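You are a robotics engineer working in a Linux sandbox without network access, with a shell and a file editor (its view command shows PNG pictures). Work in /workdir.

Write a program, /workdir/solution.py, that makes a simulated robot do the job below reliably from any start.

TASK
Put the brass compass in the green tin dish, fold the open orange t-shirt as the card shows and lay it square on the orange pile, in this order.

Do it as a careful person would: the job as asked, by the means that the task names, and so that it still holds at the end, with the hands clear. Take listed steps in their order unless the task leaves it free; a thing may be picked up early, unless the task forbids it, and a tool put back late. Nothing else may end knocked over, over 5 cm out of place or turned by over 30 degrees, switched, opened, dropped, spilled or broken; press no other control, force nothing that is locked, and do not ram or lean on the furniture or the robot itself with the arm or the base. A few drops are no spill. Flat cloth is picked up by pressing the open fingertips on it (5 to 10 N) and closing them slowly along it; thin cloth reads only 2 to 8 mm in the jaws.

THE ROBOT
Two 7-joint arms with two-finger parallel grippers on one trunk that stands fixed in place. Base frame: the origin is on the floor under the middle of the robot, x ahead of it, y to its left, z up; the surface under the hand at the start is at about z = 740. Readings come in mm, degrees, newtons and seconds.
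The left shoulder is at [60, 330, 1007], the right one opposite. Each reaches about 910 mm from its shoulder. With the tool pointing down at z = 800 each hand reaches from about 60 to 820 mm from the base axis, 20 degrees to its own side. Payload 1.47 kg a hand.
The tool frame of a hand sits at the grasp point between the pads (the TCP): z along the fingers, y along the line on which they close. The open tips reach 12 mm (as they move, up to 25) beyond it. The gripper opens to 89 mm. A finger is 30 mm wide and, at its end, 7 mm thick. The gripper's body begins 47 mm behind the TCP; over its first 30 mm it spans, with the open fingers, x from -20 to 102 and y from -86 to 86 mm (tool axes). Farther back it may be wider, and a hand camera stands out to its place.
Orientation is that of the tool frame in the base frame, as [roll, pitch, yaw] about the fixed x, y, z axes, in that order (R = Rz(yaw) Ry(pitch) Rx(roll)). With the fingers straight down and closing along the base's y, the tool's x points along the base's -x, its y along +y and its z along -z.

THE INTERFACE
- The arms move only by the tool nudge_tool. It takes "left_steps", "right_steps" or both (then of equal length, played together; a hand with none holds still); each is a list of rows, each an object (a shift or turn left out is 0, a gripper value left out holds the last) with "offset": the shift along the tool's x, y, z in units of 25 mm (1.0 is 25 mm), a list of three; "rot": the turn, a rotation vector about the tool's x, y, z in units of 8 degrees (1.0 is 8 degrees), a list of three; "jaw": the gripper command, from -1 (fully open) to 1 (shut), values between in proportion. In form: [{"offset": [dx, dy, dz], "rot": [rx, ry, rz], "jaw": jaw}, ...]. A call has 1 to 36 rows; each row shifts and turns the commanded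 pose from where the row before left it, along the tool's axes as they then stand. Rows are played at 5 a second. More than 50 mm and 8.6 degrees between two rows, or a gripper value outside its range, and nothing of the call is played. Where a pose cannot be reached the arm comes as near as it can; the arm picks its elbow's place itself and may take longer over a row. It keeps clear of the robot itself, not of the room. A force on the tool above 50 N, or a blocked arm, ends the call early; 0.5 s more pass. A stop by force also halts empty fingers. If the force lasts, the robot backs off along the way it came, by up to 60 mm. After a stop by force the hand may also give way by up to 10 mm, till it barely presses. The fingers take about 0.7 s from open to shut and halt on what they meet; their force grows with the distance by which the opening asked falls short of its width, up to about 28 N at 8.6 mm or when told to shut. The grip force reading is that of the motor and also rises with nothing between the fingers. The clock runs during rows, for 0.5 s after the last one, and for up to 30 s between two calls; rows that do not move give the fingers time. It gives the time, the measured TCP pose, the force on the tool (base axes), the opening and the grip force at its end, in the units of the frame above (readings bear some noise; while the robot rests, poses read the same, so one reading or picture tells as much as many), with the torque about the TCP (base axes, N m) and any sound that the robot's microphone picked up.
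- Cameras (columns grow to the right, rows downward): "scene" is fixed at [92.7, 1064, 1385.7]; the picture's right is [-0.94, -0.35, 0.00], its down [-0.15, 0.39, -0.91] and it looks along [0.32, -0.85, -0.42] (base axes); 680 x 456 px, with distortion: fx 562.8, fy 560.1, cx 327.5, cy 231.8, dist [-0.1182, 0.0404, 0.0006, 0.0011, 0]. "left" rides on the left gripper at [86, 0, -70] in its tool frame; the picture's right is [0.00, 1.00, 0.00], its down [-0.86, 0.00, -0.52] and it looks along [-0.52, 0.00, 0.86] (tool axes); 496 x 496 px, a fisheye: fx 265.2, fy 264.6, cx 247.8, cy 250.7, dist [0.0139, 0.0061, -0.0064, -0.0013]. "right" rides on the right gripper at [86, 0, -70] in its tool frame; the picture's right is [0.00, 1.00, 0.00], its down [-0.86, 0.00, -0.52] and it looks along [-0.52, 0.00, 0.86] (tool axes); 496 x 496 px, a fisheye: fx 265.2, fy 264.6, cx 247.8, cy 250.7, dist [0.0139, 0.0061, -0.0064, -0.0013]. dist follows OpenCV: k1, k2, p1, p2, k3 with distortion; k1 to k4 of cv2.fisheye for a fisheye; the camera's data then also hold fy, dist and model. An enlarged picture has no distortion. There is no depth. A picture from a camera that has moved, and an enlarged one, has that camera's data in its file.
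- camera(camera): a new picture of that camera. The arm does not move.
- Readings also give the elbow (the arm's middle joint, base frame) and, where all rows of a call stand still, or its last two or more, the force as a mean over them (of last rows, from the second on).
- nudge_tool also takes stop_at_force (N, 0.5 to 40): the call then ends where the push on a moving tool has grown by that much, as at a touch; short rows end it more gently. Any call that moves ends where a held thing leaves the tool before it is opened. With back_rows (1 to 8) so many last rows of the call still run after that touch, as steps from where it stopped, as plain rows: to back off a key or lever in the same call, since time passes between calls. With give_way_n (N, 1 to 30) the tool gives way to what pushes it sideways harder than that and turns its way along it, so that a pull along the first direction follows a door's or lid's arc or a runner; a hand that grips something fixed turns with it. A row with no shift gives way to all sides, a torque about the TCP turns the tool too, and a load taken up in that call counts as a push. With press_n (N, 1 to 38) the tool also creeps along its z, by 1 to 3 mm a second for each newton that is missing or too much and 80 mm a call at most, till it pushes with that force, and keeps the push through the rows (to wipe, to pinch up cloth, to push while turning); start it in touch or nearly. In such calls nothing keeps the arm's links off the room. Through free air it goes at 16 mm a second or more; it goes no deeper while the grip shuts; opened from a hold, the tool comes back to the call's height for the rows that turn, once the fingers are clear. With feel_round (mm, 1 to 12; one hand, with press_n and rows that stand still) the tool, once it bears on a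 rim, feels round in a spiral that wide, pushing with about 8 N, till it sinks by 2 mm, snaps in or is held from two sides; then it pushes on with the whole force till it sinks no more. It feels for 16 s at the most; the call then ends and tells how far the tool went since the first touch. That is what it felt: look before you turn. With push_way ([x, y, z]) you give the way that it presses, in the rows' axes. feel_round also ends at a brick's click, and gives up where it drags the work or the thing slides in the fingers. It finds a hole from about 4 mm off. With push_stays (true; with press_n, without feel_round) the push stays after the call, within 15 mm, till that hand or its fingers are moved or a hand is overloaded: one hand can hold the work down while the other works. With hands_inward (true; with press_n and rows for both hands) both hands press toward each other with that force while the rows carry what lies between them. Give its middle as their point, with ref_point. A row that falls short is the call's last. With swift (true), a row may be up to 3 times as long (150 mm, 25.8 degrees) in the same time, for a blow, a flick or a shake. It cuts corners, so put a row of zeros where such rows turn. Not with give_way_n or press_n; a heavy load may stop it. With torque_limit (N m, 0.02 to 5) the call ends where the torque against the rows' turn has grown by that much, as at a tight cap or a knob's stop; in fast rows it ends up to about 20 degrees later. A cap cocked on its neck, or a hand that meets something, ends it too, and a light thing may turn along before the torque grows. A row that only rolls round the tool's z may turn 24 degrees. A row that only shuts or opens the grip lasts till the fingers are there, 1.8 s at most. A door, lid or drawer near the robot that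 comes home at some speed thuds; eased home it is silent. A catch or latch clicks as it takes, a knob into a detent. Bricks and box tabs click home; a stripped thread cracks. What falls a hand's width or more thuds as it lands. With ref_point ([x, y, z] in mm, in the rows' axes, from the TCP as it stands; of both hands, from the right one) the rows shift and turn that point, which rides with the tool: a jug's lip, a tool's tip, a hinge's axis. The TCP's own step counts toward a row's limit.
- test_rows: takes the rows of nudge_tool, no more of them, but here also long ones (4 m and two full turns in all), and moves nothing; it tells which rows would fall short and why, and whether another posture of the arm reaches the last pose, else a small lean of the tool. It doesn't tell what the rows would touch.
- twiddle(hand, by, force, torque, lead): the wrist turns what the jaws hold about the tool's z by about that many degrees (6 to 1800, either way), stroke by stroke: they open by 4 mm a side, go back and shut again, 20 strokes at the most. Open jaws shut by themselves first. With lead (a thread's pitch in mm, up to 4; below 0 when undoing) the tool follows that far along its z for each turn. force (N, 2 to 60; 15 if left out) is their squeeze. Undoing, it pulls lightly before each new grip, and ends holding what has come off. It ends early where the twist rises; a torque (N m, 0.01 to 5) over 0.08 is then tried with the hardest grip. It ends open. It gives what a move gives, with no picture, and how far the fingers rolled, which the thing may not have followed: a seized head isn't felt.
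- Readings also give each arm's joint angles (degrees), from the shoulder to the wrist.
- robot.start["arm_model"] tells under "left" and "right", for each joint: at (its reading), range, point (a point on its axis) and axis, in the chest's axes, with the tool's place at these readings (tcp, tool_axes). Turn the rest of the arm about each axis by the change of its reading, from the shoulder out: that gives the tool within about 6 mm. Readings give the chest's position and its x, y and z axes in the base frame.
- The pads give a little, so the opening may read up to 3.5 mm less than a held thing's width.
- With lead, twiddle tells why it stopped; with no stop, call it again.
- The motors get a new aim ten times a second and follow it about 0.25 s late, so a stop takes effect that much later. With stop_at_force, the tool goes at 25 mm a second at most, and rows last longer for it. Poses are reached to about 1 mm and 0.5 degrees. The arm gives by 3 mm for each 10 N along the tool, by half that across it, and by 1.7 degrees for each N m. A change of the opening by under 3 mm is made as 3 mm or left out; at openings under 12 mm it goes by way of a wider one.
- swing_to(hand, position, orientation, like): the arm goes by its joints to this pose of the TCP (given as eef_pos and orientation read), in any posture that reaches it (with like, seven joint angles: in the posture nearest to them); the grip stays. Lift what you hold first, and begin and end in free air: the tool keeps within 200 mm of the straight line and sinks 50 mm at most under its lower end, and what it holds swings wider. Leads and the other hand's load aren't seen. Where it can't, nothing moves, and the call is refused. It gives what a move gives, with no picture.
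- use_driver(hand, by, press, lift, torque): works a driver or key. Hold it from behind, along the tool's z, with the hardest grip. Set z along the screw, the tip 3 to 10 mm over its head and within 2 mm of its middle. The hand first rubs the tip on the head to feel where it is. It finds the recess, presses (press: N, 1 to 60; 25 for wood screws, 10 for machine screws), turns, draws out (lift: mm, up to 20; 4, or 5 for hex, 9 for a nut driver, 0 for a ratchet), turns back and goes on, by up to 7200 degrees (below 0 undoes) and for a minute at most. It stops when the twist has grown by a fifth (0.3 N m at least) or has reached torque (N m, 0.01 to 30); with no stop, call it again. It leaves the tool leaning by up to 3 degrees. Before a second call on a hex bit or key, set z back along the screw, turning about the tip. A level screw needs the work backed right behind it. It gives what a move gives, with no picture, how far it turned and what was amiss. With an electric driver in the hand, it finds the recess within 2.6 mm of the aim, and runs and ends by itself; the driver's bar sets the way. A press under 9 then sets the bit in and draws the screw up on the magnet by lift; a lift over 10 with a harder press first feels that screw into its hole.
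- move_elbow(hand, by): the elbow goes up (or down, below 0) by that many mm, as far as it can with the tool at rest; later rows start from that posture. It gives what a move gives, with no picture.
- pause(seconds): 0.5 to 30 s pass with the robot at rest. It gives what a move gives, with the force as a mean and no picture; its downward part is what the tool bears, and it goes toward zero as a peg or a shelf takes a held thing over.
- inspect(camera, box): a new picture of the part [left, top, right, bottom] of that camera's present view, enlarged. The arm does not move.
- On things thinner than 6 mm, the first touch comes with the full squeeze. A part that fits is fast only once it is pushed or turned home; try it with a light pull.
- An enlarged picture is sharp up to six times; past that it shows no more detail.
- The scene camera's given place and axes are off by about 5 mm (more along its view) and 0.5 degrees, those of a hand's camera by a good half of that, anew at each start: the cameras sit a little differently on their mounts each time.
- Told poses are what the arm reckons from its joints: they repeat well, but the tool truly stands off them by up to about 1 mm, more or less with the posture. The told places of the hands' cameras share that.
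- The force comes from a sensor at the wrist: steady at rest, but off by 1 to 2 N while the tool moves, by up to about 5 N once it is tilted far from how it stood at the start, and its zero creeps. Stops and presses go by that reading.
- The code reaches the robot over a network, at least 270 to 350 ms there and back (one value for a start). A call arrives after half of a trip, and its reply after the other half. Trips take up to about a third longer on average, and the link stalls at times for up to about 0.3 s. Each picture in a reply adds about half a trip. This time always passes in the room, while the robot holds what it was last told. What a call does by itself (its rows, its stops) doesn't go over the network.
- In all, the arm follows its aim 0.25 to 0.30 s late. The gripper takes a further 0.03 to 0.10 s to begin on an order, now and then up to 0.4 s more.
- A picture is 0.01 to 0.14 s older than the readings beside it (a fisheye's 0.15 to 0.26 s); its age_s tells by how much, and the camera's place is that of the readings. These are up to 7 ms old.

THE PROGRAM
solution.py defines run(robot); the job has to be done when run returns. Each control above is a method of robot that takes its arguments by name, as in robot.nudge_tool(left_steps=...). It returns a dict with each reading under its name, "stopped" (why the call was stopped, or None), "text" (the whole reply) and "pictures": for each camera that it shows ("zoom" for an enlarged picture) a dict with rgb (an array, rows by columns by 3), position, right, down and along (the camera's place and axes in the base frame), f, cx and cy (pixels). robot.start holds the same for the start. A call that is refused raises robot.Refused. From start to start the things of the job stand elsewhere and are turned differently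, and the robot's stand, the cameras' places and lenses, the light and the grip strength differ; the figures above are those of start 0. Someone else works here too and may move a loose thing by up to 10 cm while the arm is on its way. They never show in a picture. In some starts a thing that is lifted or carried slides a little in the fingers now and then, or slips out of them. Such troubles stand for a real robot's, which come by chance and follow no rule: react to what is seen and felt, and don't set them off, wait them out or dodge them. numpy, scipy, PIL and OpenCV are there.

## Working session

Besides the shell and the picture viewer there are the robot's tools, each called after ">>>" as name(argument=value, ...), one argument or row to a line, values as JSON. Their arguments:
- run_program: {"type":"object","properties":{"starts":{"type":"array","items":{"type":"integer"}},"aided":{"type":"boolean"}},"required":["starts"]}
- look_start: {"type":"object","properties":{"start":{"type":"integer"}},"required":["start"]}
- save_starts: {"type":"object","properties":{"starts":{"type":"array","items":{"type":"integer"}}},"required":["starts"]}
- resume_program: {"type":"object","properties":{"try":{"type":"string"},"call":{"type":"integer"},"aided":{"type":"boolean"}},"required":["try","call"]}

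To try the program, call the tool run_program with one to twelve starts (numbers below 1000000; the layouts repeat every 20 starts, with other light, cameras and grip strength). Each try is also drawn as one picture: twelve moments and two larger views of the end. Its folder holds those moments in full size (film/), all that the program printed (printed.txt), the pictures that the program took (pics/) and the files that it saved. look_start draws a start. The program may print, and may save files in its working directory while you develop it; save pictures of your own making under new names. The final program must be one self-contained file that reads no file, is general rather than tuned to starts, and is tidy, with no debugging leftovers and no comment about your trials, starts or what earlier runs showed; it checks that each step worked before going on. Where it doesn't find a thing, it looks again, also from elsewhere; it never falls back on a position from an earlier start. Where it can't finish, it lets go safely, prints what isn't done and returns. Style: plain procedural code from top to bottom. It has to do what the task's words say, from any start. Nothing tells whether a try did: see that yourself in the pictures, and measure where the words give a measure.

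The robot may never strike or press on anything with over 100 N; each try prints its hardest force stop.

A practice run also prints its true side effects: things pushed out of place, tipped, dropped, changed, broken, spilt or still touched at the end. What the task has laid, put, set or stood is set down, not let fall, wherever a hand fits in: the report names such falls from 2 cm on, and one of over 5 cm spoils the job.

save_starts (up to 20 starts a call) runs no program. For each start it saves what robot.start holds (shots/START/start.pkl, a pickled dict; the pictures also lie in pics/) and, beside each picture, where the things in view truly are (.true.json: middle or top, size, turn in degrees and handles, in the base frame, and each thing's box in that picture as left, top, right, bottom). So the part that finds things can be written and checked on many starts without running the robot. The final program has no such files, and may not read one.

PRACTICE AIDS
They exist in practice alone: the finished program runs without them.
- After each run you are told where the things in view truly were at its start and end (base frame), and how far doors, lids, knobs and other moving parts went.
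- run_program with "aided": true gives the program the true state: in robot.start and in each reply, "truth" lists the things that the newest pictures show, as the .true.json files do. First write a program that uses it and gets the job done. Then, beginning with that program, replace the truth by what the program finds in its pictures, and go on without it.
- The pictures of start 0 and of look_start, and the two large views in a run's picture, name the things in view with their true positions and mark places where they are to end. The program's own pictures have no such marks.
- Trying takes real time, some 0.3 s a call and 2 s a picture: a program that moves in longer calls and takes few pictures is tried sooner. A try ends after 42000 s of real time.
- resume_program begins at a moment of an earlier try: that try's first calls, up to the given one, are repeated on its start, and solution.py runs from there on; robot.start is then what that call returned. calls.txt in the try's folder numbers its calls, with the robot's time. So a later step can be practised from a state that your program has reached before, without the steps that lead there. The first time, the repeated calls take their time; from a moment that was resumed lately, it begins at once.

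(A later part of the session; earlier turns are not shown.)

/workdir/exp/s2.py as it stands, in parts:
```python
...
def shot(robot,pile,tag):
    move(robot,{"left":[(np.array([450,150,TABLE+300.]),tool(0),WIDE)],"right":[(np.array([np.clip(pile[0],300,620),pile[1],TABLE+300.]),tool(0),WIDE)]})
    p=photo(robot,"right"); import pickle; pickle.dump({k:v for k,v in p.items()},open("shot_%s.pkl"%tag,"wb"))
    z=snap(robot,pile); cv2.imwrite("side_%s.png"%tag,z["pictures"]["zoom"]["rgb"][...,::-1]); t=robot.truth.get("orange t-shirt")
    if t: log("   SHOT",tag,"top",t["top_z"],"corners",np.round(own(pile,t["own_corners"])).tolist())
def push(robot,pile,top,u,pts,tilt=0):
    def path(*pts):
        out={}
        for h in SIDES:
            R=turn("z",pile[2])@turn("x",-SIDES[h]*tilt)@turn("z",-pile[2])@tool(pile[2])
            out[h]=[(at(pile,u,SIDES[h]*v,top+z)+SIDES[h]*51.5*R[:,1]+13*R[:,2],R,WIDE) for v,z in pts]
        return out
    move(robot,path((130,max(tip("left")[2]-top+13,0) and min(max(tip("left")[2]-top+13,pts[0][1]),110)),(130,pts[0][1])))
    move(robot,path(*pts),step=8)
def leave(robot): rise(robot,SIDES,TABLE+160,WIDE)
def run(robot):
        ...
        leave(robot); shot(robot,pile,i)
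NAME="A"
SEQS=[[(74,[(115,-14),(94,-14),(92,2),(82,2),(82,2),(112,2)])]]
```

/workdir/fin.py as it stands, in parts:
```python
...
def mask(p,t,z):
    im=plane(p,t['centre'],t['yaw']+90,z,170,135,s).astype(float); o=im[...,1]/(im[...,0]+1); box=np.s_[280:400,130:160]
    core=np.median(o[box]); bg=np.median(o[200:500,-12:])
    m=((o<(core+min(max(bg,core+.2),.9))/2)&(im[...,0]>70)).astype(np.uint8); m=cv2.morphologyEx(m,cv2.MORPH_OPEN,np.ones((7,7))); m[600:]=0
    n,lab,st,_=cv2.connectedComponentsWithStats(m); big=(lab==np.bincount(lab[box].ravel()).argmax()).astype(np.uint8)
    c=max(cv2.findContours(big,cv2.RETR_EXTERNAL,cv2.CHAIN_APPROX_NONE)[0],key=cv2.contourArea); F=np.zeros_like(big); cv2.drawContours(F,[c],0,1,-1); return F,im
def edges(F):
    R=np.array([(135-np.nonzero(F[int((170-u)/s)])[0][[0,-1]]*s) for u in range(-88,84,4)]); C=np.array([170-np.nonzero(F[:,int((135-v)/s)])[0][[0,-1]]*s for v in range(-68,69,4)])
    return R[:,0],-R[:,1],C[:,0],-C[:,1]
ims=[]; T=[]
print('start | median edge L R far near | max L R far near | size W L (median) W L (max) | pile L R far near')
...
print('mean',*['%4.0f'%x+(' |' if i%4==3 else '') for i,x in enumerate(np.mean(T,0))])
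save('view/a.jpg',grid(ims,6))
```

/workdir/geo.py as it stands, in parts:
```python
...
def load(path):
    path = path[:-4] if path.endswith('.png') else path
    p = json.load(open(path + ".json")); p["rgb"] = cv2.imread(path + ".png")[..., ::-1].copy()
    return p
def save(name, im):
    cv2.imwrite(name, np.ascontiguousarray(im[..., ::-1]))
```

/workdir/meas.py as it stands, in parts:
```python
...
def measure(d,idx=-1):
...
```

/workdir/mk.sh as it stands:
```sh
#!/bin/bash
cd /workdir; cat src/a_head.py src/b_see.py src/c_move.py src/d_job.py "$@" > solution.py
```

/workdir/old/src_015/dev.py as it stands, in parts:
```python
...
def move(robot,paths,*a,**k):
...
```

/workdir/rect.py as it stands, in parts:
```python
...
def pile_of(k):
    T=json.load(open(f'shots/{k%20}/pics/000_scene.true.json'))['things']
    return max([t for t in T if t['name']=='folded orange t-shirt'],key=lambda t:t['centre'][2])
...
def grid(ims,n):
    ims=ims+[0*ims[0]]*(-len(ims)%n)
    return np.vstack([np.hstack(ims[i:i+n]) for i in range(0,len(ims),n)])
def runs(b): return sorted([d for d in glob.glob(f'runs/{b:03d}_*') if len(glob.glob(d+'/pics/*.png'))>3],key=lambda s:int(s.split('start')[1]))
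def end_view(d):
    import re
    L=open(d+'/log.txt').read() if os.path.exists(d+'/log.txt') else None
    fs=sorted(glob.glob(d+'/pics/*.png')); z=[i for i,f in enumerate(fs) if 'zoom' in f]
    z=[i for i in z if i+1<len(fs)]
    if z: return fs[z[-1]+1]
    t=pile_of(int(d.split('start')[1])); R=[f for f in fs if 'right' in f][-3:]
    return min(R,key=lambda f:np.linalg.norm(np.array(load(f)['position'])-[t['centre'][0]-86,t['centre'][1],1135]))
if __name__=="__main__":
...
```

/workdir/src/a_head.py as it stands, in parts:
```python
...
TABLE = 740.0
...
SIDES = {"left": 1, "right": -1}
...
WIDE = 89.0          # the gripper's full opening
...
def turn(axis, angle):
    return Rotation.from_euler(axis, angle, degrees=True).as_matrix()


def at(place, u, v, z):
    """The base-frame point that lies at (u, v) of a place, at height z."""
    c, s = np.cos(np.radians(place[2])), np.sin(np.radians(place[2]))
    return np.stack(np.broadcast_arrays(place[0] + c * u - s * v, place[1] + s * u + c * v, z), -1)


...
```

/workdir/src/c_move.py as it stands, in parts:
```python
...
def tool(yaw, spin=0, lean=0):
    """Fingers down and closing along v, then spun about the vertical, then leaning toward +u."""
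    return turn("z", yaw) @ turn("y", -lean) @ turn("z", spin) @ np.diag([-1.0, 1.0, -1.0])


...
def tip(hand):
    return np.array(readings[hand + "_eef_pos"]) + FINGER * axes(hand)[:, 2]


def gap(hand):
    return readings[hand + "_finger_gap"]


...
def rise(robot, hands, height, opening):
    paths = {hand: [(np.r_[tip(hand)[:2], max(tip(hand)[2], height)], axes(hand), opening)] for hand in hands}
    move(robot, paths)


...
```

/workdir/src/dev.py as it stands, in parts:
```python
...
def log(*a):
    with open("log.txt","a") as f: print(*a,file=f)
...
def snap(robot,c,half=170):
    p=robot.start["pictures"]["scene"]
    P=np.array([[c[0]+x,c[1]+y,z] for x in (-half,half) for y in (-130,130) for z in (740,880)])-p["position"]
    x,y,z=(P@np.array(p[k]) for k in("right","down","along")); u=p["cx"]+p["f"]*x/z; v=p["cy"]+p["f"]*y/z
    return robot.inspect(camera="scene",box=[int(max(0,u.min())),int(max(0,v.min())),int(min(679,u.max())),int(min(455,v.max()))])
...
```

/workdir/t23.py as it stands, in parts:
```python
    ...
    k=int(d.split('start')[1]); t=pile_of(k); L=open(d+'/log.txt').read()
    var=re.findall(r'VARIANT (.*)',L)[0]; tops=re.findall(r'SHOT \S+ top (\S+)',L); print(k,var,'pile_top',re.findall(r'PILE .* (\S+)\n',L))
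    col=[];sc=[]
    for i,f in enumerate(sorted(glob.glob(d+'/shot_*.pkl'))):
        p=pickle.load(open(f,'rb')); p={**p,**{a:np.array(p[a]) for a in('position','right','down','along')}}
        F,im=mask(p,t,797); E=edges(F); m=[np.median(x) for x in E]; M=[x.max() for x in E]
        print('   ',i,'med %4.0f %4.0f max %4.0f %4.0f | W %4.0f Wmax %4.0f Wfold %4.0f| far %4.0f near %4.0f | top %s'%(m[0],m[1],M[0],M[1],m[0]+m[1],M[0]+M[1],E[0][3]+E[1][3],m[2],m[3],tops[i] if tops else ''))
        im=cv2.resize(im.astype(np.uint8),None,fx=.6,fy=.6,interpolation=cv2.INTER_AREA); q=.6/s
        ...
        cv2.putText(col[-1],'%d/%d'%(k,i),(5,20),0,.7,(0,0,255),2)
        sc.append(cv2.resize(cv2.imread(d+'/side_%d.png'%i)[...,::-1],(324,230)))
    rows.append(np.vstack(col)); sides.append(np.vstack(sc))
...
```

```bash
cd /workdir; python - <<'E'
s=open('exp/s2.py').read()
s=s.replace('    z=snap(robot,pile); cv2','    robot.start={"pictures":robot.camera(camera="scene")["pictures"]}\n    z=snap(robot,pile); cv2')
open('exp/s2.py','w').write(s)
E
cat > t25.py <<'E'
# t25.py DIR[:i] ... : measure and show saved shots
import sys,warnings,pickle,re; warnings.simplefilter('ignore')
from rect import *
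exec(open('fin.py').read().split("ims=[]; T=[]")[0])
cols=[]
for a in sys.argv[1:]:
    d=glob.glob('runs/'+a.split(':')[0]+'*')[0]; k=int(d.split('start')[1]); t=pile_of(k); L=open(d+'/log.txt').read()
    tops=re.findall(r'SHOT \S+ top (\S+)',L)+['']*9
    for i,f in enumerate(sorted(glob.glob(d+'/shot_*.pkl'))):
        if ':' in a and str(i) not in a.split(':')[1]: continue
        p=pickle.load(open(f,'rb')); p={**p,**{a:np.array(p[a]) for a in('position','right','down','along')}}
        F,im=mask(p,t,797); E=edges(F); m=[np.median(x) for x in E]; M=[x.max() for x in E]
        print(d[5:],i,'med %4.0f %4.0f max %4.0f %4.0f | W %4.0f Wmax %4.0f Wfold %4.0f| far %4.0f near %4.0f | top %s'%(m[0],m[1],M[0],M[1],m[0]+m[1],M[0]+M[1],E[0][3]+E[1][3],m[2],m[3],tops[i]))
        im=cv2.resize(im.astype(np.uint8),None,fx=.6,fy=.6,interpolation=cv2.INTER_AREA); q=.6/s
        cv2.rectangle(im,(int((135-94.5)*q),int((170-114.5)*q)),(int((135+94.5)*q),int((170+114.5)*q)),(0,0,255),1); im=im[30:380].copy()
        cv2.putText(im,'%s %d/%d'%(d[5:8],k,i),(5,20),0,.7,(0,0,255),2)
        z=cv2.imread(d+'/side_%d.png'%i); z=np.zeros((230,324,3),np.uint8) if z is None else cv2.resize(z[...,::-1],(324,230))
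        cols.append(np.vstack([im,z]))
save('view/a.jpg',grid(cols,6))
E
python t25.py 028_start179:01 029 028_start173:01 030; cut -c1-220 runs/030*/log.txt
```

```text
028_start179 0 med  105   82 max  120   84 | W  186 Wmax  204 Wfold  176| far  104 near  114 | top 811.0
028_start179 1 med  102   82 max  112   84 | W  184 Wmax  196 Wfold  175| far  104 near  113 | top 815.0
029_start179 0 med  106   80 max  112   80 | W  186 Wmax  192 Wfold  177| far  103 near  114 | top 
028_start173 0 med   97   92 max  106  106 | W  188 Wmax  212 Wfold  178| far  102 near  114 | top 815.0
028_start173 1 med   95   92 max   98  104 | W  186 Wmax  202 Wfold  178| far  102 near  114 | top 816.0
030_start173 0 med   96   92 max   98  102 | W  188 Wmax  200 Wfold  178| far  102 near  114 | top 
VARIANT A
   PILE 424.8 -123.4 -20.3 780.3
1 <module>/run/take_stance t=159.6 real=20 | l [ 420  200 1080] [180   0 180] F[0 0 0] gap 88.7 g 0 | r [ 403 -183  985] [ 180    0 -112] F[0 0 0] gap 88.7 g 0
2 <module>/run/take_stance t=166.5 real=40 | l [ 420  200 1080] [180   0 180] F[0 1 0] gap 88.7 g 0 | r [ 400 -180 1045] [ 180    0 -180] F[0 0 0] gap 88.7 g 0
3 run/push/move t=169.8 real=51 | l [557  19 778] [-180    0  160] F[0 0 0] gap 88.7 g 0 | r [ 431 -320  778] [180   0 160] F[0 0 0] gap 88.7 g 0
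4 run/push/move t=173.3 real=119 | l [545  -9 794] [180   0 160] F[0 1 0] gap 88.7 g 0 | r [ 442 -288  794] [-180    0  160] F[ 0 -1  0] gap 88.7 g 0
5 run/push/move t=174.5 real=148 | l [552   4 796] [-180    0  159] F[0 1 0] gap 88.7 g 0 | r [ 437 -302  794] [180   0 160] F[0 0 0] gap 88.7 g 0
6 leave/rise/move t=176.4 real=160 | l [551   3 925] [-180    0  159] F[0 0 0] gap 88.7 g 0 | r [ 437 -302  925] [180   0 160] F[0 0 0] gap 88.7 g 0
7 run/shot/move t=178.5 real=167 | l [ 449  150 1065] [180   0 180] F[0 1 0] gap 88.7 g 0 | r [ 426 -123 1064] [-180    0  180] F[ 1 -1  0] gap 88.7 g 0
8 run/shot/photo camera {'camera': 'right'}[ WARN:0@0.664] global loadsave.cpp:275 findDecoder imread_('runs/029_start179/side_0.png'): can't open/read file: check file path/integrity
[ WARN:0@0.924] global loadsave.cpp:275 findDecoder imread_('runs/030_start173/side_0.png'): can't open/read file: check file path/integrity
```

View /workdir/view/a.jpg

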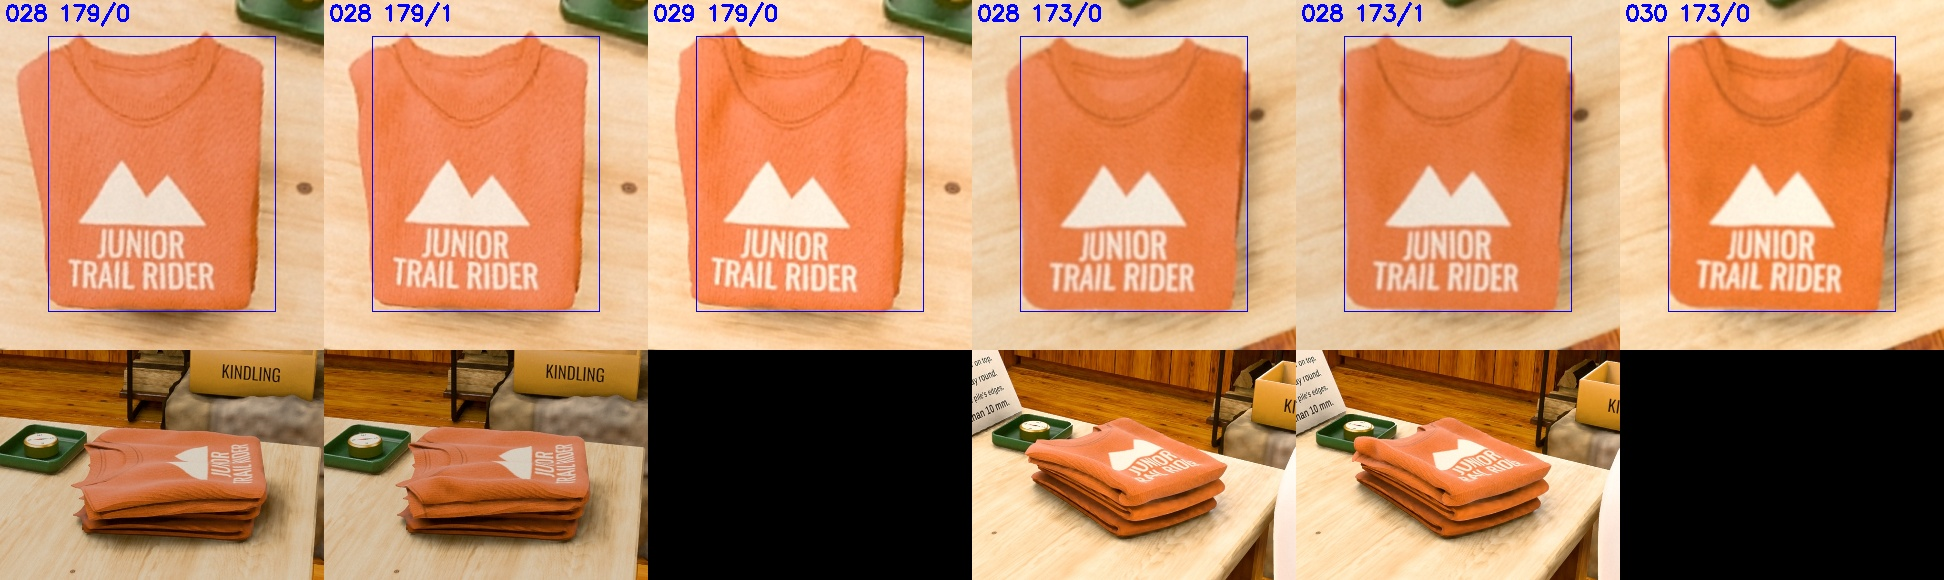

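```bash
cd /workdir; python - <<'E'
s=open('exp/s2.py').read()
i=s.index('def push'); j=s.index('def leave')
s=s[:i]+'''def push(robot,pile,top,u,pts,tilt=0,op=WIDE):
    def path(*pts):
        out={}
        for h in SIDES:
            R=turn("z",pile[2])@turn("x",-SIDES[h]*tilt)@turn("z",-pile[2])@tool(pile[2])
            off=SIDES[h]*51.5*R[:,1]+13*R[:,2] if op==WIDE else 0
            out[h]=[(at(pile,u,SIDES[h]*v,top+z)+off,R,op) for v,z in pts]
        return out
    if tip("left")[2]>top+90: move(robot,path((140,110),(140,pts[0][1])))
    move(robot,path(*pts),step=8)
'''+s[j:]
s=s[:s.index('NAME="A"')]
s=s.replace("rise(robot,SIDES,TABLE+160,WIDE)","rise(robot,SIDES,TABLE+160,gap('left'))")
open('exp/s2.py','w').write(s)
E
echo 'NAME="C";SEQS=[[(70,[(122,15),(74,15),(74,15),(122,15)],55,0)],[(70,[(122,8),(70,8),(70,8),(122,8)],55,0)]]' > exp/seq.py; ./mk.sh src/dev.py exp/s2.py exp/seq.py
```

```text
(no output)
```

>>> resume_program(
  try="028_start173",
  call=70,
  aided=true,
)

```text
start 173: the program ran to its end; ended at 200 s after 18 calls; force stops 0; side effects: none; picture: runs/031_start173/film.png
truly, at the start (base frame, mm): brass compass middle [422.0, -116.0, 791.0], turned -86.0 degrees; compass dish top [644.0, -216.0, 744.0], turned -84.0 degrees; orange t-shirt middle [521.0, 266.0, 742.0], its own corners (two of the hem, then the upper outer ends) [[271.0, 403.0, 742.0], [311.0, 72.0, 742.0], [666.0, 29.0, 743.0], [604.0, 531.0, 743.0]], the middle of its top edge [722.0, 291.0, 742.0], 100% lying open; green tin dish middle [644.0, -216.0, 750.0], turned -84.0 degrees; folded orange t-shirt middle [425.0, -122.0, 771.0], turned -110.0 degrees; folded orange t-shirt middle [434.0, -119.0, 750.0], turned -113.0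 degrees; folding card middle [826.0, -103.0, 873.0], turned -89.0 degrees
truly, at the end (base frame, mm): brass compass middle [643.0, -219.0, 753.0], turned -81.0 degrees; compass dish top [644.0, -216.0, 744.0], turned -84.0 degrees; orange t-shirt middle [421.0, -117.0, 795.0], its own corners (two of the hem, then the upper outer ends) [[532.0, -125.0, 795.0], [501.0, -188.0, 791.0], [462.0, -156.0, 788.0], [465.0, -126.0, 787.0]], the middle of its top edge [524.0, -149.0, 787.0], 27% lying open; folded orange t-shirt middle [424.0, -122.0, 771.0], turned -110.0 degrees; folded orange t-shirt middle [434.0, -119.0, 750.0], turned -113.0 degrees; green tin dish middle [644.0, -216.0, 750.0], turned -84.0 degrees
```

>>> resume_program(
  try="028_start179",
  call=70,
  aided=true,
)

```text
start 179: the program ran to its end; ended at 192 s after 18 calls; force stops 0; side effects: none; picture: runs/032_start179/film.png
truly, at the start (base frame, mm): brass compass middle [378.0, -155.0, 791.0], turned -56.0 degrees; compass dish top [594.0, -264.0, 744.0], turned -96.0 degrees; orange t-shirt middle [471.0, 216.0, 742.0], its own corners (two of the hem, then the upper outer ends) [[221.0, 353.0, 742.0], [262.0, 22.0, 742.0], [616.0, -21.0, 743.0], [554.0, 480.0, 743.0]], the middle of its top edge [672.0, 241.0, 742.0], 100% lying open; folded orange t-shirt middle [383.0, -159.0, 771.0], turned -80.0 degrees; folded orange t-shirt middle [394.0, -147.0, 750.0], turned -82.0 degrees; green tin dish middle [594.0, -264.0, 750.0], turned -96.0 degrees; folding card middle [787.0, -142.0, 873.0], turned -88.0 degrees
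truly, at the end (base frame, mm): brass compass middle [596.0, -265.0, 753.0], turned -62.0 degrees; compass dish top [594.0, -264.0, 744.0], turned -96.0 degrees; orange t-shirt middle [373.0, -153.0, 793.0], its own corners (two of the hem, then the upper outer ends) [[477.0, -92.0, 790.0], [473.0, -163.0, 797.0], [408.0, -107.0, 795.0], [438.0, -176.0, 796.0]], the middle of its top edge [477.0, -141.0, 788.0], 26% lying open; folded orange t-shirt middle [380.0, -167.0, 771.0], turned -84.0 degrees; folded orange t-shirt middle [392.0, -155.0, 750.0], turned -85.0 degrees; green tin dish middle [594.0, -264.0, 750.0], turned -96.0 degrees
```

```bash
cd /workdir; python t25.py 028_start173:0 031 028_start179:0 032
```

```text
028_start173 0 med   97   92 max  106  106 | W  188 Wmax  212 Wfold  178| far  102 near  114 | top 815.0
031_start173 0 med   94   92 max   96  100 | W  186 Wmax  196 Wfold  177| far  102 near  114 | top 816.0
031_start173 1 med   94   90 max   95   93 | W  184 Wmax  188 Wfold  178| far  102 near  114 | top 821.0
028_start179 0 med  105   82 max  120   84 | W  186 Wmax  204 Wfold  176| far  104 near  114 | top 811.0
032_start179 0 med  102   81 max  110   82 | W  182 Wmax  192 Wfold  174| far  104 near  113 | top 821.0
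032_start179 1 med   94   88 max   96   94 | W  182 Wmax  190 Wfold  175| far  102 near  116 | top 817.0
```

View /workdir/view/a.jpg

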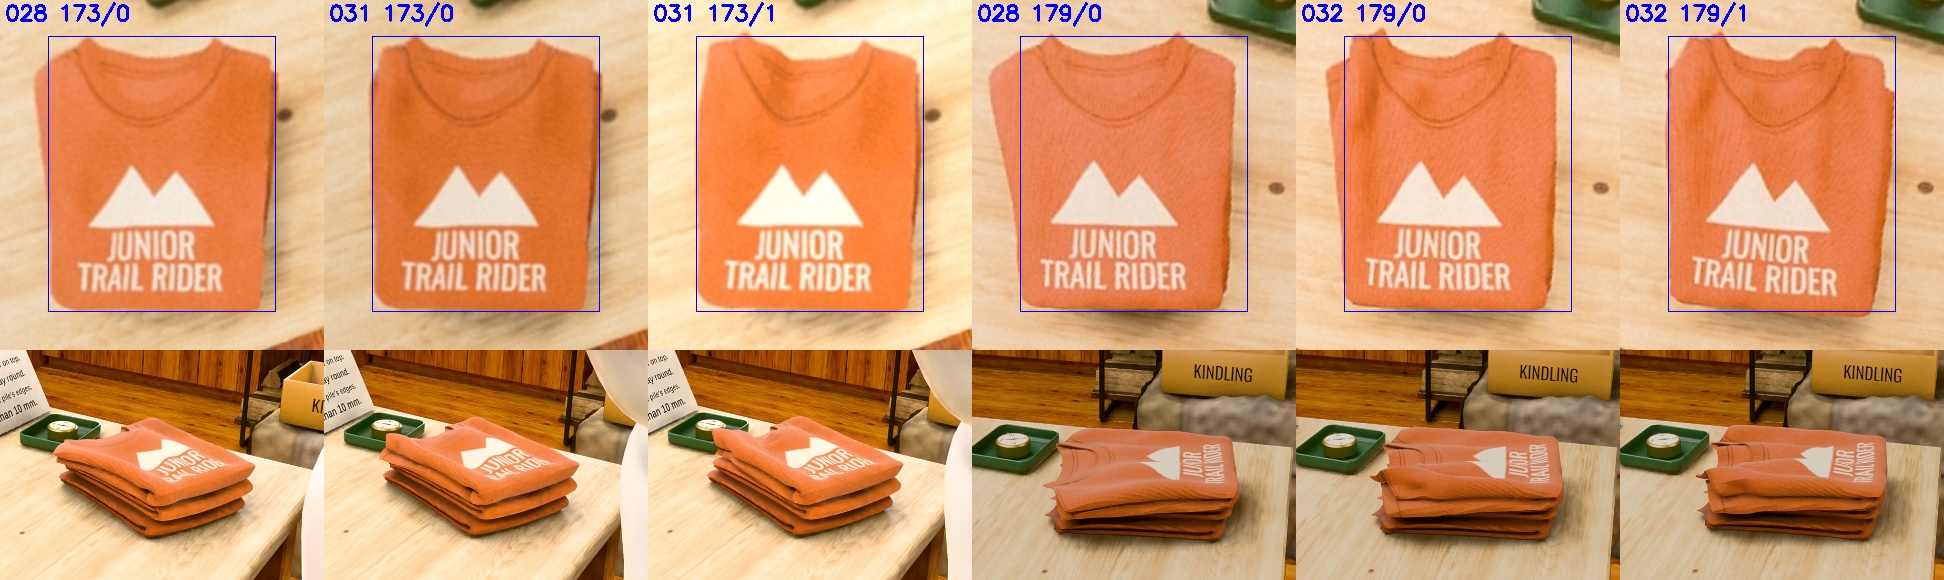

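```bash
cd /workdir; cat t19.py; cat strips.py | head -30; for b in 28 27; do python t19.py $b; done
```

```text
import sys,warnings; warnings.simplefilter('ignore')
from rect import *
from meas import measure
g={}; exec(open('src/a_head.py').read()+open('src/b_see.py').read(),g)
print('start | strip yaw | L,R at hem mid collar | print v, ang | final ang, Wcol, Wfol, L80 R80')
ims=[]
for b in sys.argv[1:]:
  for d in runs(int(b)):
    k=int(d.split('start')[1]); fl=sorted(glob.glob(d+'/pics/*_left.png'))
    e=g['camera_error'](load(fl[1]),g['OPEN_SHIRT'],(280,200),200)
    ov=[f for f in fl if load(f)['position'][2]>1140 and abs(load(f)['position'][1]-210)<15 and not os.path.basename(f).startswith('000')]
    P=g['moved_ahead'](load(ov[-1]),e); p=g['locate'](P,g['STRIP'],(280,200),200)
    s=.5; im=plane(P,np.r_[p[:2],0]+Rz(p[2])@[220,0,0],p[2],748,240,110,s).astype(float)
    o=im[...,1]/(im[...,0]+1); box=np.s_[620:720,150:250]; core=np.median(o[box]); bg=np.median(np.r_[o[200:800,:12].ravel(),o[200:800,-12:].ravel()])
    m=((o<(core+min(max(bg,core+.2),.9))/2)&(im[...,0]>70)).astype(np.uint8); m=cv2.morphologyEx(m,cv2.MORPH_OPEN,np.ones((3,3)))
    n,lab,st,_=cv2.connectedComponentsWithStats(m); big=(lab==np.bincount(lab[box].ravel()).argmax()).astype(np.uint8)
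    c=max(cv2.findContours(big,cv2.RETR_EXTERNAL,cv2.CHAIN_APPROX_NONE)[0],key=cv2.contourArea); F=np.zeros_like(big); cv2.drawContours(F,[c],0,1,-1)
    def row(u): j=np.nonzero(F[int((460-u)/s)])[0]; return (110-j.min()*s,110-j.max()*s)
    W=cv2.erode(F,np.ones((13,13)))&(1-big); i,j=np.nonzero(W); Q=np.c_[460-i*s,110-j*s]; Q=Q[(Q[:,0]>200)&(Q[:,0]<360)]
    best=max(np.arange(-10,10,.25),key=lambda a:(np.histogram((Q-[280,0])@[np.cos(np.radians(a)),np.sin(np.radians(a))],np.arange(-130,100,1.0))[0].astype(float)**2).sum())
    r,_=measure(d)
    print(k,'| %5.1f |'%p[2],*['%4.0f'%x for u in (30,219,400) for x in row(u)],'| %5.1f %5.1f %5.1f |'%(Q[:,0].mean(),Q[:,1].mean(),best),*['%5.1f'%x for x in (r[16],r[7],r[8],r[1],r[2])])
    im=cv2.resize(im.astype(np.uint8),None,fx=.6,fy=.6,interpolation=cv2.INTER_AREA); cv2.putText(im,str(k),(5,20),0,.7,(0,0,255),2)
    for v in (82,0,-82): cv2.line(im,(int((110-v)*1.2),0),(int((110-v)*1.2),999),(0,0,255),1)
    ims.append(im)
save('view/a.jpg',grid(ims[:12],6))
import sys,re
from rect import *
b=int(sys.argv[1]); ims=[]
for d in runs(b):
    L=open(d+'/log.txt').read(); k=d.split('start')[1]
    what=sys.argv[2] if len(sys.argv)>2 else 'S'
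    m=re.findall(r'locate t-shirt with its sides in \[(.*?)\]' if what=='S' else r'locate half-folded t-shirt \[(.*?)\]',L)
    if not m: continue
    p=np.array(m[-1].split(),float)
    ov=[f for f in sorted(glob.glob(d+'/pics/*_left.png')) if load(f)['position'][2]>1140 and abs(load(f)['position'][1]-210)<15 and not os.path.basename(f).startswith('000')]
    f=ov[-1] if what=='S' else ov[-2]
    c=np.r_[p[:2],0]+Rz(p[2])@[220,0 if what=='S' else 60,0]; s=.8
    hv=130 if what=='S' else 200
    im=plane(load(f),c,p[2],747,250,hv,s); o=0 if what=='S' else 60
    for v,col in ((85,(0,0,255)),(0,(0,200,0)),(-85,(0,0,255))): cv2.line(im,(int((hv+o-v)/s),0),(int((hv+o-v)/s),999),col,1)
    for u in (0,222,433): cv2.line(im,(0,int((470-u)/s)),(999,int((470-u)/s)),(0,0,255),1)
    cv2.putText(im,k+' %.1f'%p[2],(5,20),0,.7,(0,0,255),2); ims.append(im)
save('view/a.jpg',grid(ims,6 if what=='S' else 4))
start | strip yaw | L,R at hem mid collar | print v, ang | final ang, Wcol, Wfol, L80 R80
172 |   5.3 |   83  -80   80  -81   80  -78 | 282.1  -1.7  -0.5 |   2.5 171.0 167.0  80.0 -91.0
173 |   5.1 |   92  -82   82  -87   80  -86 | 283.7   0.1  -2.2 |  -1.0 190.0 177.5  95.0 -95.0
174 |   4.6 |   82  -82   80  -81   84  -82 | 282.6  -4.0   1.0 |  -1.5 182.0 170.5  89.5 -92.5
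175 |   7.4 |   82  -80   80  -82   84  -78 | 281.5  -2.3   0.0 |  -1.0 183.5 167.5  97.0 -86.5
176 |   8.3 |   80  -79   79  -80   82  -80 | 280.3   3.6   0.2 |  -1.0 196.5 170.5 102.0 -94.5
177 |  10.0 |   82  -80   80  -81   86  -81 | 281.7  -1.9  -0.5 |  -2.0 175.5 166.0  91.5 -84.0
178 |   8.3 |   81  -80   78  -82   82  -80 | 279.9  -4.7  -0.8 |   0.2 162.5 167.0  76.0 -86.5
179 |   7.6 |   80  -80   80  -80   84  -80 | 279.7   1.8  -0.5 |  -2.2 192.5 173.5 111.0 -81.5
180 |   7.5 |   84  -81   80  -85   82  -84 | 283.5   2.3  -2.2 |   0.8 160.0 171.0  78.0 -82.0
181 |   9.6 |   82  -80   80  -79   80  -80 | 280.4  -0.8  -1.5 |   0.8 175.0 168.0  88.5 -86.5
182 |   7.0 |   84  -80   79  -79   80  -78 | 281.6   1.5   0.8 |  -3.0 169.5 167.5  91.5 -78.0
183 |   3.9 |   88  -81   80  -82   82  -79 | 285.3   3.2   2.2 |  -0.5 180.5 172.0  96.0 -84.5
start | strip yaw | L,R at hem mid collar | print v, ang | final ang, Wcol, Wfol, L80 R80
1048 |   7.1 |   82  -81   82  -82   84  -83 | 279.3  -1.5   1.0 |   4.2 196.0 166.0 104.5 -91.5
1049 |   8.5 |   82  -78   79  -81   83  -80 | 280.0  -3.7   0.2 |  -1.8 185.0 167.5  89.0 -96.0
1050 |   7.9 |   83  -78   80  -84   82  -86 | 282.0  -4.2  -0.8 |  -2.8 176.5 168.0  90.5 -86.0
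1051 |   8.1 |   80  -80   82  -80   82  -83 | 283.6  -1.6   1.0 |   4.0 190.5 169.0  96.0 -94.5
1052 |   7.3 |   82  -81   82  -84   84  -82 | 279.3  -3.1   1.0 |  -2.8 197.5 169.0  91.0 -106.5
1053 |   8.1 |   78  -72   78  -78   81  -78 | 279.8  -2.3  -2.0 |   0.0 184.5 163.0  88.0 -96.5
1054 |   5.7 |   80  -78   78  -77   83  -80 | 281.4   0.1   1.2 |   5.2 195.0 165.0 100.5 -94.5
1055 |   6.6 |   82  -81   82  -82   84  -84 | 278.2  -2.9   1.0 |  -1.8 196.0 170.0  88.5 -107.5
1056 |   6.5 |   82  -80   81  -83   86  -80 | 281.6   1.8   0.8 |  -3.0 201.0 173.0 112.5 -88.5
1057 |   4.8 |   84  -81   80  -82   86  -82 | 280.2   0.3  -0.5 |  -4.2 192.5 168.5  95.0 -97.5
1058 |   6.5 |   82  -82   80  -80   84  -80 | 285.0  -2.1  -0.5 |  -2.5 193.5 173.5  91.0 -102.5
1059 |   7.4 |   82  -78   77  -80   82  -76 | 277.3  -4.5  -1.8 |  -0.8 186.0 169.0  89.5 -96.5
```

```bash
cd /workdir; grep -n -A22 "^5[45] .*take_stance" runs/028_start178/log.txt | cut -c1-210 | tail -20;  grep -n -A22 "^5[45] .*take_stance" runs/028_start176/log.txt | cut -c1-210 | tail -20
```

```text
76-58 fold_onto_pile/pinch_line/photo camera {'camera': 'right'}
77-   fit 2 [ 3.6  2.4 -0.4] [1.82 0.87]
78-   fit 3 [ 1.7  1.1 -0.2] [2.82 0.91]
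79-59 fold_onto_pile/pinch_line/move t=119.7 real=2758 | l [492 195 774] [-180    0   98] F[0 0 0] gap 49.9 g 0 | r [511  70 775] [-180    0  -82] F[0 0 0] gap 49.6 g 0
80-60 fold_onto_pile/pinch_line/grip t=123.0 real=2959 | l [495 194 769] [180   0  98] F[0 0 7] gap 7.5 g 20 | r [512  73 769] [180   0 -82] F[-1  0  7] gap 7.2 g 19
81-61 fold_onto_pile/pinch_line/move t=125.0 real=3105 | l [492 195 793] [-180    0   98] F[0 0 0] gap 7.5 g 20 | r [510  70 791] [180   0 -82] F[0 0 0] gap 7.2 g 19
82-62 fold_onto_pile/carry/move t=128.4 real=3310 | l [ 492  198 1021] [180   0  98] F[ 0 -2 -1] gap 7.5 g 19 | r [ 511   68 1020] [180   0 -82] F[0 2 0] gap 7.2 g 19
83-63 fold_onto_pile/carry/move t=131.8 real=3439 | l [ 569  -63 1019] [166   0  87] F[ 1 -1  0] gap 7.5 g 19 | r [ 562 -192 1021] [-165    0  -93] F[0 2 0] gap 6.7 g 19
84-64 fold_onto_pile/carry/move t=134.1 real=3513 | l [ 599 -163 1006] [161   0  82] F[ 0 -2  0] gap 7.5 g 19 | r [ 582 -292 1006] [-161    0  -98] F[0 1 0] gap 6.7 g 20
85-65 fold_and_stack/fold_onto_pile/photo camera {'camera': 'right'}
86-   locate pile [ 434.3 -205.1   -5.9]
87-66 fold_onto_pile/carry/move t=138.2 real=3693 | l [ 426 -139  884] [-180    0   82] F[ 0 -2  0] gap 7.2 g 18 | r [ 409 -268  884] [-180    0  -98] F[0 1 0] gap 6.7 g 19
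88-67 fold_onto_pile/carry/move t=140.3 real=3778 | l [ 355 -130  824] [-180    0   82] F[ 0 -2  0] gap 7.5 g 19 | r [ 337 -258  823] [-180    0  -98] F[1 1 0] gap 6.7 g 18
89-68 fold_onto_pile/carry/move t=142.5 real=3846 | l [ 319 -125  827] [-180    0   82] F[0 0 0] gap 24.4 g 0 | r [ 303 -254  827] [180   0 -98] F[0 0 0] gap 24.1 g 0
90-69 fold_onto_pile/carry/move t=144.8 real=3870 | l [ 440 -141  986] [180   0  82] F[0 0 0] gap 24.4 g 0 | r [ 422 -270  986] [180   0 -98] F[0 0 0] gap 24.1 g 0
91-70 fold_and_stack/rise/move t=146.2 real=3872 | l [ 440 -140  986] [-180    0   82] F[0 0 0] gap 88.7 g 0 | r [ 422 -270  986] [180   0 -98] F[0 0 0] gap 88.7 g 0
92-71 run/fold_and_stack/take_stance t=153.2 real=3885 | l [ 420  200 1080] [180   0 180] F[0 0 0] gap 88.7 g 0 | r [ 422 -270  986] [180   0 -98] F[0 0 0] gap 88.7 g 0
93-72 run/fold_and_stack/take_stance t=159.5 real=3901 | l [ 420  200 1080] [180   0 180] F[0 0 0] gap 88.7 g 0 | r [ 400 -180 1044] [ 180    0 -180] F[0 0 0] gap 88.7 g 0
94-   PILE 431.0 -206.3 -5.7 780.3
95-73 check_stack/shot/move t=160.7 real=3903 | l [ 451  150 1066] [-180    0  180] F[0 0 0] gap 88.7 g 0 | r [ 432 -207 1065] [-180    0  180] F[0 0 0] gap 88.7 g 0
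76-58 fold_onto_pile/pinch_line/photo camera {'camera': 'right'}
77-   fit 2 [-4.9  1.   0. ] [1.8  0.91]
78-   fit 3 [-1.8  0.8 -0.1] [2.81 0.92]
79-59 fold_onto_pile/pinch_line/move t=118.4 real=2518 | l [446 217 775] [180   0  98] F[0 0 0] gap 49.9 g 0 | r [466  93 776] [-180    0  -82] F[1 0 1] gap 49.9 g 0
80-60 fold_onto_pile/pinch_line/grip t=121.7 real=2674 | l [448 216 769] [180   0  98] F[0 0 6] gap 7.3 g 17 | r [466  94 770] [-180    0  -82] F[-1  0  7] gap 7.5 g 14
81-61 fold_onto_pile/pinch_line/move t=122.9 real=2758 | l [446 218 794] [180   0  98] F[ 0  0 -1] gap 7.3 g 16 | r [465  92 793] [-180    0  -82] F[0 0 0] gap 7.5 g 14
82-62 fold_onto_pile/carry/move t=126.2 real=2955 | l [ 445  220 1022] [180   0  98] F[ 0  0 -1] gap 7.3 g 17 | r [ 463   90 1022] [-180    0  -82] F[0 0 0] gap 7.5 g 14
83-63 fold_onto_pile/carry/move t=129.7 real=3149 | l [ 524  -39 1022] [171   0  93] F[0 0 0] gap 7.3 g 16 | r [ 531 -170 1021] [-170    0  -86] F[0 0 0] gap 7.5 g 13
84-64 fold_onto_pile/carry/move t=132.0 real=3278 | l [ 558 -160 1007] [168   0  91] F[0 0 0] gap 7.3 g 16 | r [ 561 -290 1007] [-168    0  -89] F[0 0 0] gap 7.5 g 14
85-65 fold_and_stack/fold_onto_pile/photo camera {'camera': 'right'}
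86-   locate pile [ 400.9 -229.2    2.9]
87-66 fold_onto_pile/carry/move t=136.0 real=3456 | l [ 383 -161  884] [180   0  91] F[ 0 -1  0] gap 7.3 g 16 | r [ 384 -293  884] [-180    0  -89] F[0 1 0] gap 7.3 g 13
88-67 fold_onto_pile/carry/move t=138.1 real=3543 | l [ 309 -164  824] [180   0  91] F[1 0 1] gap 7.3 g 16 | r [ 311 -294  824] [-180    0  -89] F[1 1 1] gap 7.3 g 14
89-68 fold_onto_pile/carry/move t=140.5 real=3658 | l [ 273 -163  827] [-180    0   90] F[0 0 0] gap 23.9 g 0 | r [ 276 -295  828] [180   0 -89] F[0 0 0] gap 24.4 g 0
90-69 fold_onto_pile/carry/move t=142.8 real=3698 | l [ 394 -162  986] [-180    0   91] F[0 0 0] gap 23.9 g 0 | r [ 398 -293  986] [180   0 -89] F[0 0 0] gap 24.4 g 0
91-70 fold_and_stack/rise/move t=144.4 real=3701 | l [ 395 -162  986] [180   0  91] F[0 0 0] gap 88.9 g 0 | r [ 398 -293  986] [-180    0  -89] F[0 0 0] gap 88.9 g 0
92-71 run/fold_and_stack/take_stance t=151.7 real=3717 | l [ 420  200 1080] [180   0 180] F[ 0  0 -1] gap 88.9 g 0 | r [ 397 -293  986] [-180    0  -89] F[0 0 0] gap 88.9 g 0
93-72 run/fold_and_stack/take_stance t=157.8 real=3732 | l [ 420  200 1080] [ 180    0 -180] F[0 0 0] gap 88.9 g 0 | r [ 400 -180 1045] [180   0 180] F[0 0 0] gap 88.9 g 0
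94-   PILE 396.0 -228.2 3.0 780.9
95-73 check_stack/shot/move t=159.1 real=3735 | l [ 450  150 1066] [-180    0 -180] F[ 0  0 -1] gap 88.9 g 0 | r [ 396 -228 1065] [ 180    0 -180] F[0 0 0] gap 88.9 g 0
```

```bash
cd /workdir; cat > t26.py <<'E'
import sys,re,warnings; warnings.simplefilter('ignore')
from rect import *
from meas import measure
R=[]
num=r'\[\s*(\S+)\s+(\S+)\s+(\S+)\]'
for b in map(int,sys.argv[1:]):
  for d in runs(b):
    k=int(d.split('start')[1]); L=open(d+'/log.txt').read().split('\n')
    def P(l):
        m=re.findall(r'\| [lr] '+num+' '+num+' F'+num+r' gap (\S+) g (\S+)',l); return np.array(m,float)
    g=[i for i,l in enumerate(L) if 'fold_onto_pile/pinch_line/grip' in l]
    C=[P(l) for l in L if 'fold_onto_pile/carry/move' in l]
    if len(C)<6 or not g: continue
    G=P(L[g[-1]]); C=[c for c in C if c[0,9]<15]
    try: r,var=measure(d)
    except Exception: continue
    ten=np.mean([(c[1,7]-c[0,7])/2 for c in C[:-1]]); dist=np.mean([np.linalg.norm(c[0,:2]-c[1,:2]) for c in C])
    lean=max(180-abs(c[0,3]) for c in C)
    row=[k,ten,np.linalg.norm(G[0,:2]-G[1,:2]),dist,G[0,9],G[1,9],C[-1][0,9],C[-1][1,9],G[0,10],lean,r[7],r[8],r[7]-r[8],r[1],r[2]]; R.append(row)
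    print(b,*['%6.1f'%x for x in row],*var)
R=np.array(R); print('cols k ten d0 d gapL gapR endL endR grip lean Wcol Wfol flare'); print(np.corrcoef(R.T)[12].round(2))
E
python t26.py 20 28 19 18 | cut -c1-190
```

```text
20 1012.0    1.5  125.6  131.5    7.3    5.9    7.3    5.9   17.0    8.0  195.0  173.0   22.0   93.5 -101.5
20 1013.0    0.8  125.9  132.3    6.8    7.2    6.8    6.8   16.0   11.0  201.5  170.0   31.5  101.0 -100.5
20 1014.0    0.9  125.2  131.8    7.2    7.2    7.2    6.7   15.0   13.0  192.0  170.5   21.5  105.0  -87.0
20 1015.0    0.1  124.0  130.0    6.4    7.5    6.1    7.5   19.0    0.0  194.0  172.5   21.5   94.0 -100.0
20 1016.0    2.0  124.6  130.8    6.8    8.8    5.9    8.4   15.0   10.0  199.5  170.0   29.5  105.0  -94.5
20 1017.0    1.0  126.3  132.8    6.7    7.1    6.7    7.1   15.0    0.0  199.5  174.5   25.0  104.0  -95.5
20 1018.0    1.1  126.1  130.6    7.3    7.6    6.5    6.8   16.0   18.0  198.5  166.0   32.5  101.5  -97.0
20 1019.0    0.2  125.3  130.5    7.3    7.3    7.3    7.3   20.0    0.0  189.5  169.0   20.5  106.0  -83.5
20 1020.0    1.2  126.1  132.8    6.8    7.5    6.4    7.5   17.0    0.0  203.5  180.0   23.5  104.5  -99.0
20 1021.0    0.9  126.8  132.7    6.7    7.2    6.4    7.2   19.0    0.0  201.0  171.5   29.5  104.0  -97.0
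20 1022.0    1.2  127.5  133.3    7.2    7.7    6.4    7.2   15.0   11.0  195.5  164.0   31.5  105.0  -90.5
20 1023.0    0.5  126.4  132.5    6.4    7.2    6.1    6.4   18.0   26.0  191.0  163.5   27.5   90.0 -101.0
28  172.0    0.4  124.3  130.0    7.7    6.7    7.7    6.4   18.0    8.0  171.0  167.0    4.0   80.0  -91.0 {'k': 12, 'u': 72, 'mode': 'flat'}
28  173.0    0.0  123.3  128.9    6.8    7.6    6.8    7.2   17.0   11.0  190.0  177.5   12.5   95.0  -95.0 {'k': 13, 'u': 55, 'mode': 'flat'}
28  174.0    0.1  124.5  130.9    6.3    7.1    5.7    6.7   13.0   16.0  182.0  170.5   11.5   89.5  -92.5 {'k': 14, 'u': 72, 'mode': 'down'}
28  175.0    1.5  123.9  130.3    5.9    7.1    5.9    7.1   19.0    0.0  183.5  167.5   16.0   97.0  -86.5 {'k': 15, 'u': 55, 'mode': 'down'}
28  176.0    0.2  123.3  130.9    7.3    7.5    7.3    7.3   17.0   12.0  196.5  170.5   26.0  102.0  -94.5 {'k': 16, 'u': 72, 'mode': 'up'}
28  177.0    0.9  123.6  130.7    7.1    7.1    7.1    7.6   19.0    0.0  175.5  166.0    9.5   91.5  -84.0 {'k': 17, 'u': 55, 'mode': 'up'}
28  178.0    1.6  122.2  130.0    7.5    7.2    7.5    6.7   20.0   19.0  162.5  167.0   -4.5   76.0  -86.5 {'k': 18, 'u': 72, 'mode': 'flat'}
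28  179.0    0.4  124.3  130.3    6.8    7.6    5.9    7.6   11.0    0.0  192.5  173.5   19.0  111.0  -81.5 {'k': 19, 'u': 55, 'mode': 'flat'}
28  180.0    0.5  124.8  130.3    7.5    7.5    7.5    7.2   18.0    0.0  160.0  171.0  -11.0   78.0  -82.0 {'k': 0, 'u': 72, 'mode': 'flat'}
28  181.0    0.6  124.8  128.7    6.9    6.9    6.3    6.9   20.0    0.0  175.0  168.0    7.0   88.5  -86.5 {'k': 1, 'u': 55, 'mode': 'flat'}
28  182.0    0.8  122.9  129.0    7.2    6.8    7.2    6.8   20.0   15.0  169.5  167.5    2.0   91.5  -78.0 {'k': 2, 'u': 72, 'mode': 'down'}
28  183.0    0.2  123.1  130.0    6.2    6.2    5.1    5.9   16.0   26.0  180.5  172.0    8.5   96.0  -84.5 {'k': 3, 'u': 55, 'mode': 'down'}
19  120.0    1.2  121.8  127.4    6.8    7.2    6.8    6.8   22.0    0.0  174.0  169.0    5.0   82.5  -91.5 slow V 77 sweep 35
19  122.0    0.8  131.0  134.9    6.8    8.0    6.1    7.6   13.0   15.0  197.5  171.5   26.0   93.5 -104.0 slow V 81 sweep 8
19  124.0    0.6  122.3  128.0    6.9    6.3    6.0    5.7   15.0    0.0  181.5  162.5   19.0   94.5  -87.0 slow V 77 sweep 8
19  126.0    0.6  130.0  135.6    6.0    7.2    5.2    6.8   12.0    0.0  205.5  172.5   33.0  101.0 -104.5 slow V 81 sweep 35
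19  128.0    1.1  122.4  129.0    7.3    7.3    6.6    7.3   19.0   12.0  184.0  166.5   17.5   90.5  -93.5 slow V 77 sweep 35
19  130.0    1.0  130.4  134.8    7.2    7.6    6.5    6.8   17.0    0.0  194.0  180.5   13.5   85.5 -108.5 slow V 81 sweep 8
18   88.0    0.8  136.9  142.5    6.4    7.1    6.0    7.1   19.0   11.0  197.0  173.5   23.5  100.5  -96.5 V 84 in 14
18   89.0    0.6  150.5  156.7    6.8    6.4    6.8    5.6   16.0    1.0  198.0  172.0   26.0  102.5  -95.5 V 84 in 8
18   90.0    1.0  144.4  149.8    6.5    6.0    6.0    5.5   18.0    0.0  197.0  175.0   22.0   99.5  -97.5 V 87 in 14
18   91.0    0.0  156.4  162.5    6.8    7.2    6.5    6.5   22.0   17.0  214.0  186.0   28.0  104.0 -110.0 V 87 in 8
18   92.0    0.6  137.8  144.1    7.2    7.2    7.2    7.2   18.0    6.0  202.0  185.0   17.0  106.0  -96.0 V 84 in 14
18   93.0    1.0  149.3  155.1    7.6    6.8    5.6    6.4   12.0   10.0  206.0  175.0   31.0  111.0  -95.0 V 84 in 8
18   94.0    0.5  142.9  149.4    6.8    6.0    5.6    6.0   13.0   11.0  195.5  177.5   18.0  106.5  -89.0 V 87 in 14
18   95.0    0.4  157.0  162.1    6.4    6.4    6.0    6.4   20.0    0.0  212.0  181.5   30.5  107.5 -104.5 V 87 in 8
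18   96.0    0.1  136.9  144.3    6.0    6.5    6.0    6.5   21.0    8.0  208.5  177.0   31.5  107.0 -101.5 V 84 in 14
18   97.0    0.0  151.5  157.0    7.2    7.2    5.6    6.4   11.0    0.0  203.0  182.0   21.0  105.5  -97.5 V 84 in 8
18   98.0    0.8  143.2  149.0    6.8    7.2    6.8    6.8   18.0   16.0  200.5  174.0   26.5  107.5  -93.0 V 87 in 14
18   99.0    0.0  155.7  163.2    7.3    6.4    6.7    6.4   16.0    0.0  207.5  183.0   24.5  112.0  -95.5 V 87 in 8
cols k ten d0 d gapL gapR endL endR grip lean Wcol Wfol flare
[ 0.35 -0.    0.4   0.4  -0.3   0.08 -0.4  -0.   -0.28  0.02  0.9   0.21
  1.    0.77 -0.61]
```

```bash
cd /workdir; cat > exp/seq.py <<'E'
NAME="B"
SEQS=[[(72,[(122,3),(78,3),(78,3),(115,3)],18,WIDE)],[(72,[(115,3),(70,3),(70,3),(115,3)],18,WIDE)]]
E
./mk.sh src/dev.py exp/s2.py exp/seq.py
```

```text
(no output)
```

>>> resume_program(
  try="028_start173",
  call=70,
  aided=true,
)

```text
start 173: the program ran to its end; ended at 195 s after 18 calls; force stops 0; side effects: none; picture: runs/033_start173/film.png
truly, at the start (base frame, mm): brass compass middle [422.0, -116.0, 791.0], turned -86.0 degrees; compass dish top [644.0, -216.0, 744.0], turned -84.0 degrees; orange t-shirt middle [521.0, 266.0, 742.0], its own corners (two of the hem, then the upper outer ends) [[271.0, 403.0, 742.0], [311.0, 72.0, 742.0], [666.0, 29.0, 743.0], [604.0, 531.0, 743.0]], the middle of its top edge [722.0, 291.0, 742.0], 100% lying open; green tin dish middle [644.0, -216.0, 750.0], turned -84.0 degrees; folded orange t-shirt middle [425.0, -122.0, 771.0], turned -110.0 degrees; folded orange t-shirt middle [434.0, -119.0, 750.0], turned -113.0 degrees; folding card middle [826.0, -103.0, 873.0], turned -89.0 degrees
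truly, at the end (base frame, mm): brass compass middle [643.0, -219.0, 753.0], turned -81.0 degrees; compass dish top [644.0, -216.0, 744.0], turned -84.0 degrees; orange t-shirt middle [416.0, -119.0, 794.0], its own corners (two of the hem, then the upper outer ends) [[523.0, -137.0, 790.0], [494.0, -183.0, 798.0], [455.0, -156.0, 797.0], [457.0, -132.0, 787.0]], the middle of its top edge [510.0, -159.0, 786.0], 26% lying open; folded orange t-shirt middle [417.0, -126.0, 771.0], turned -114.0 degrees; folded orange t-shirt middle [428.0, -120.0, 750.0], turned -115.0 degrees; green tin dish middle [644.0, -216.0, 750.0], turned -84.0 degrees
```

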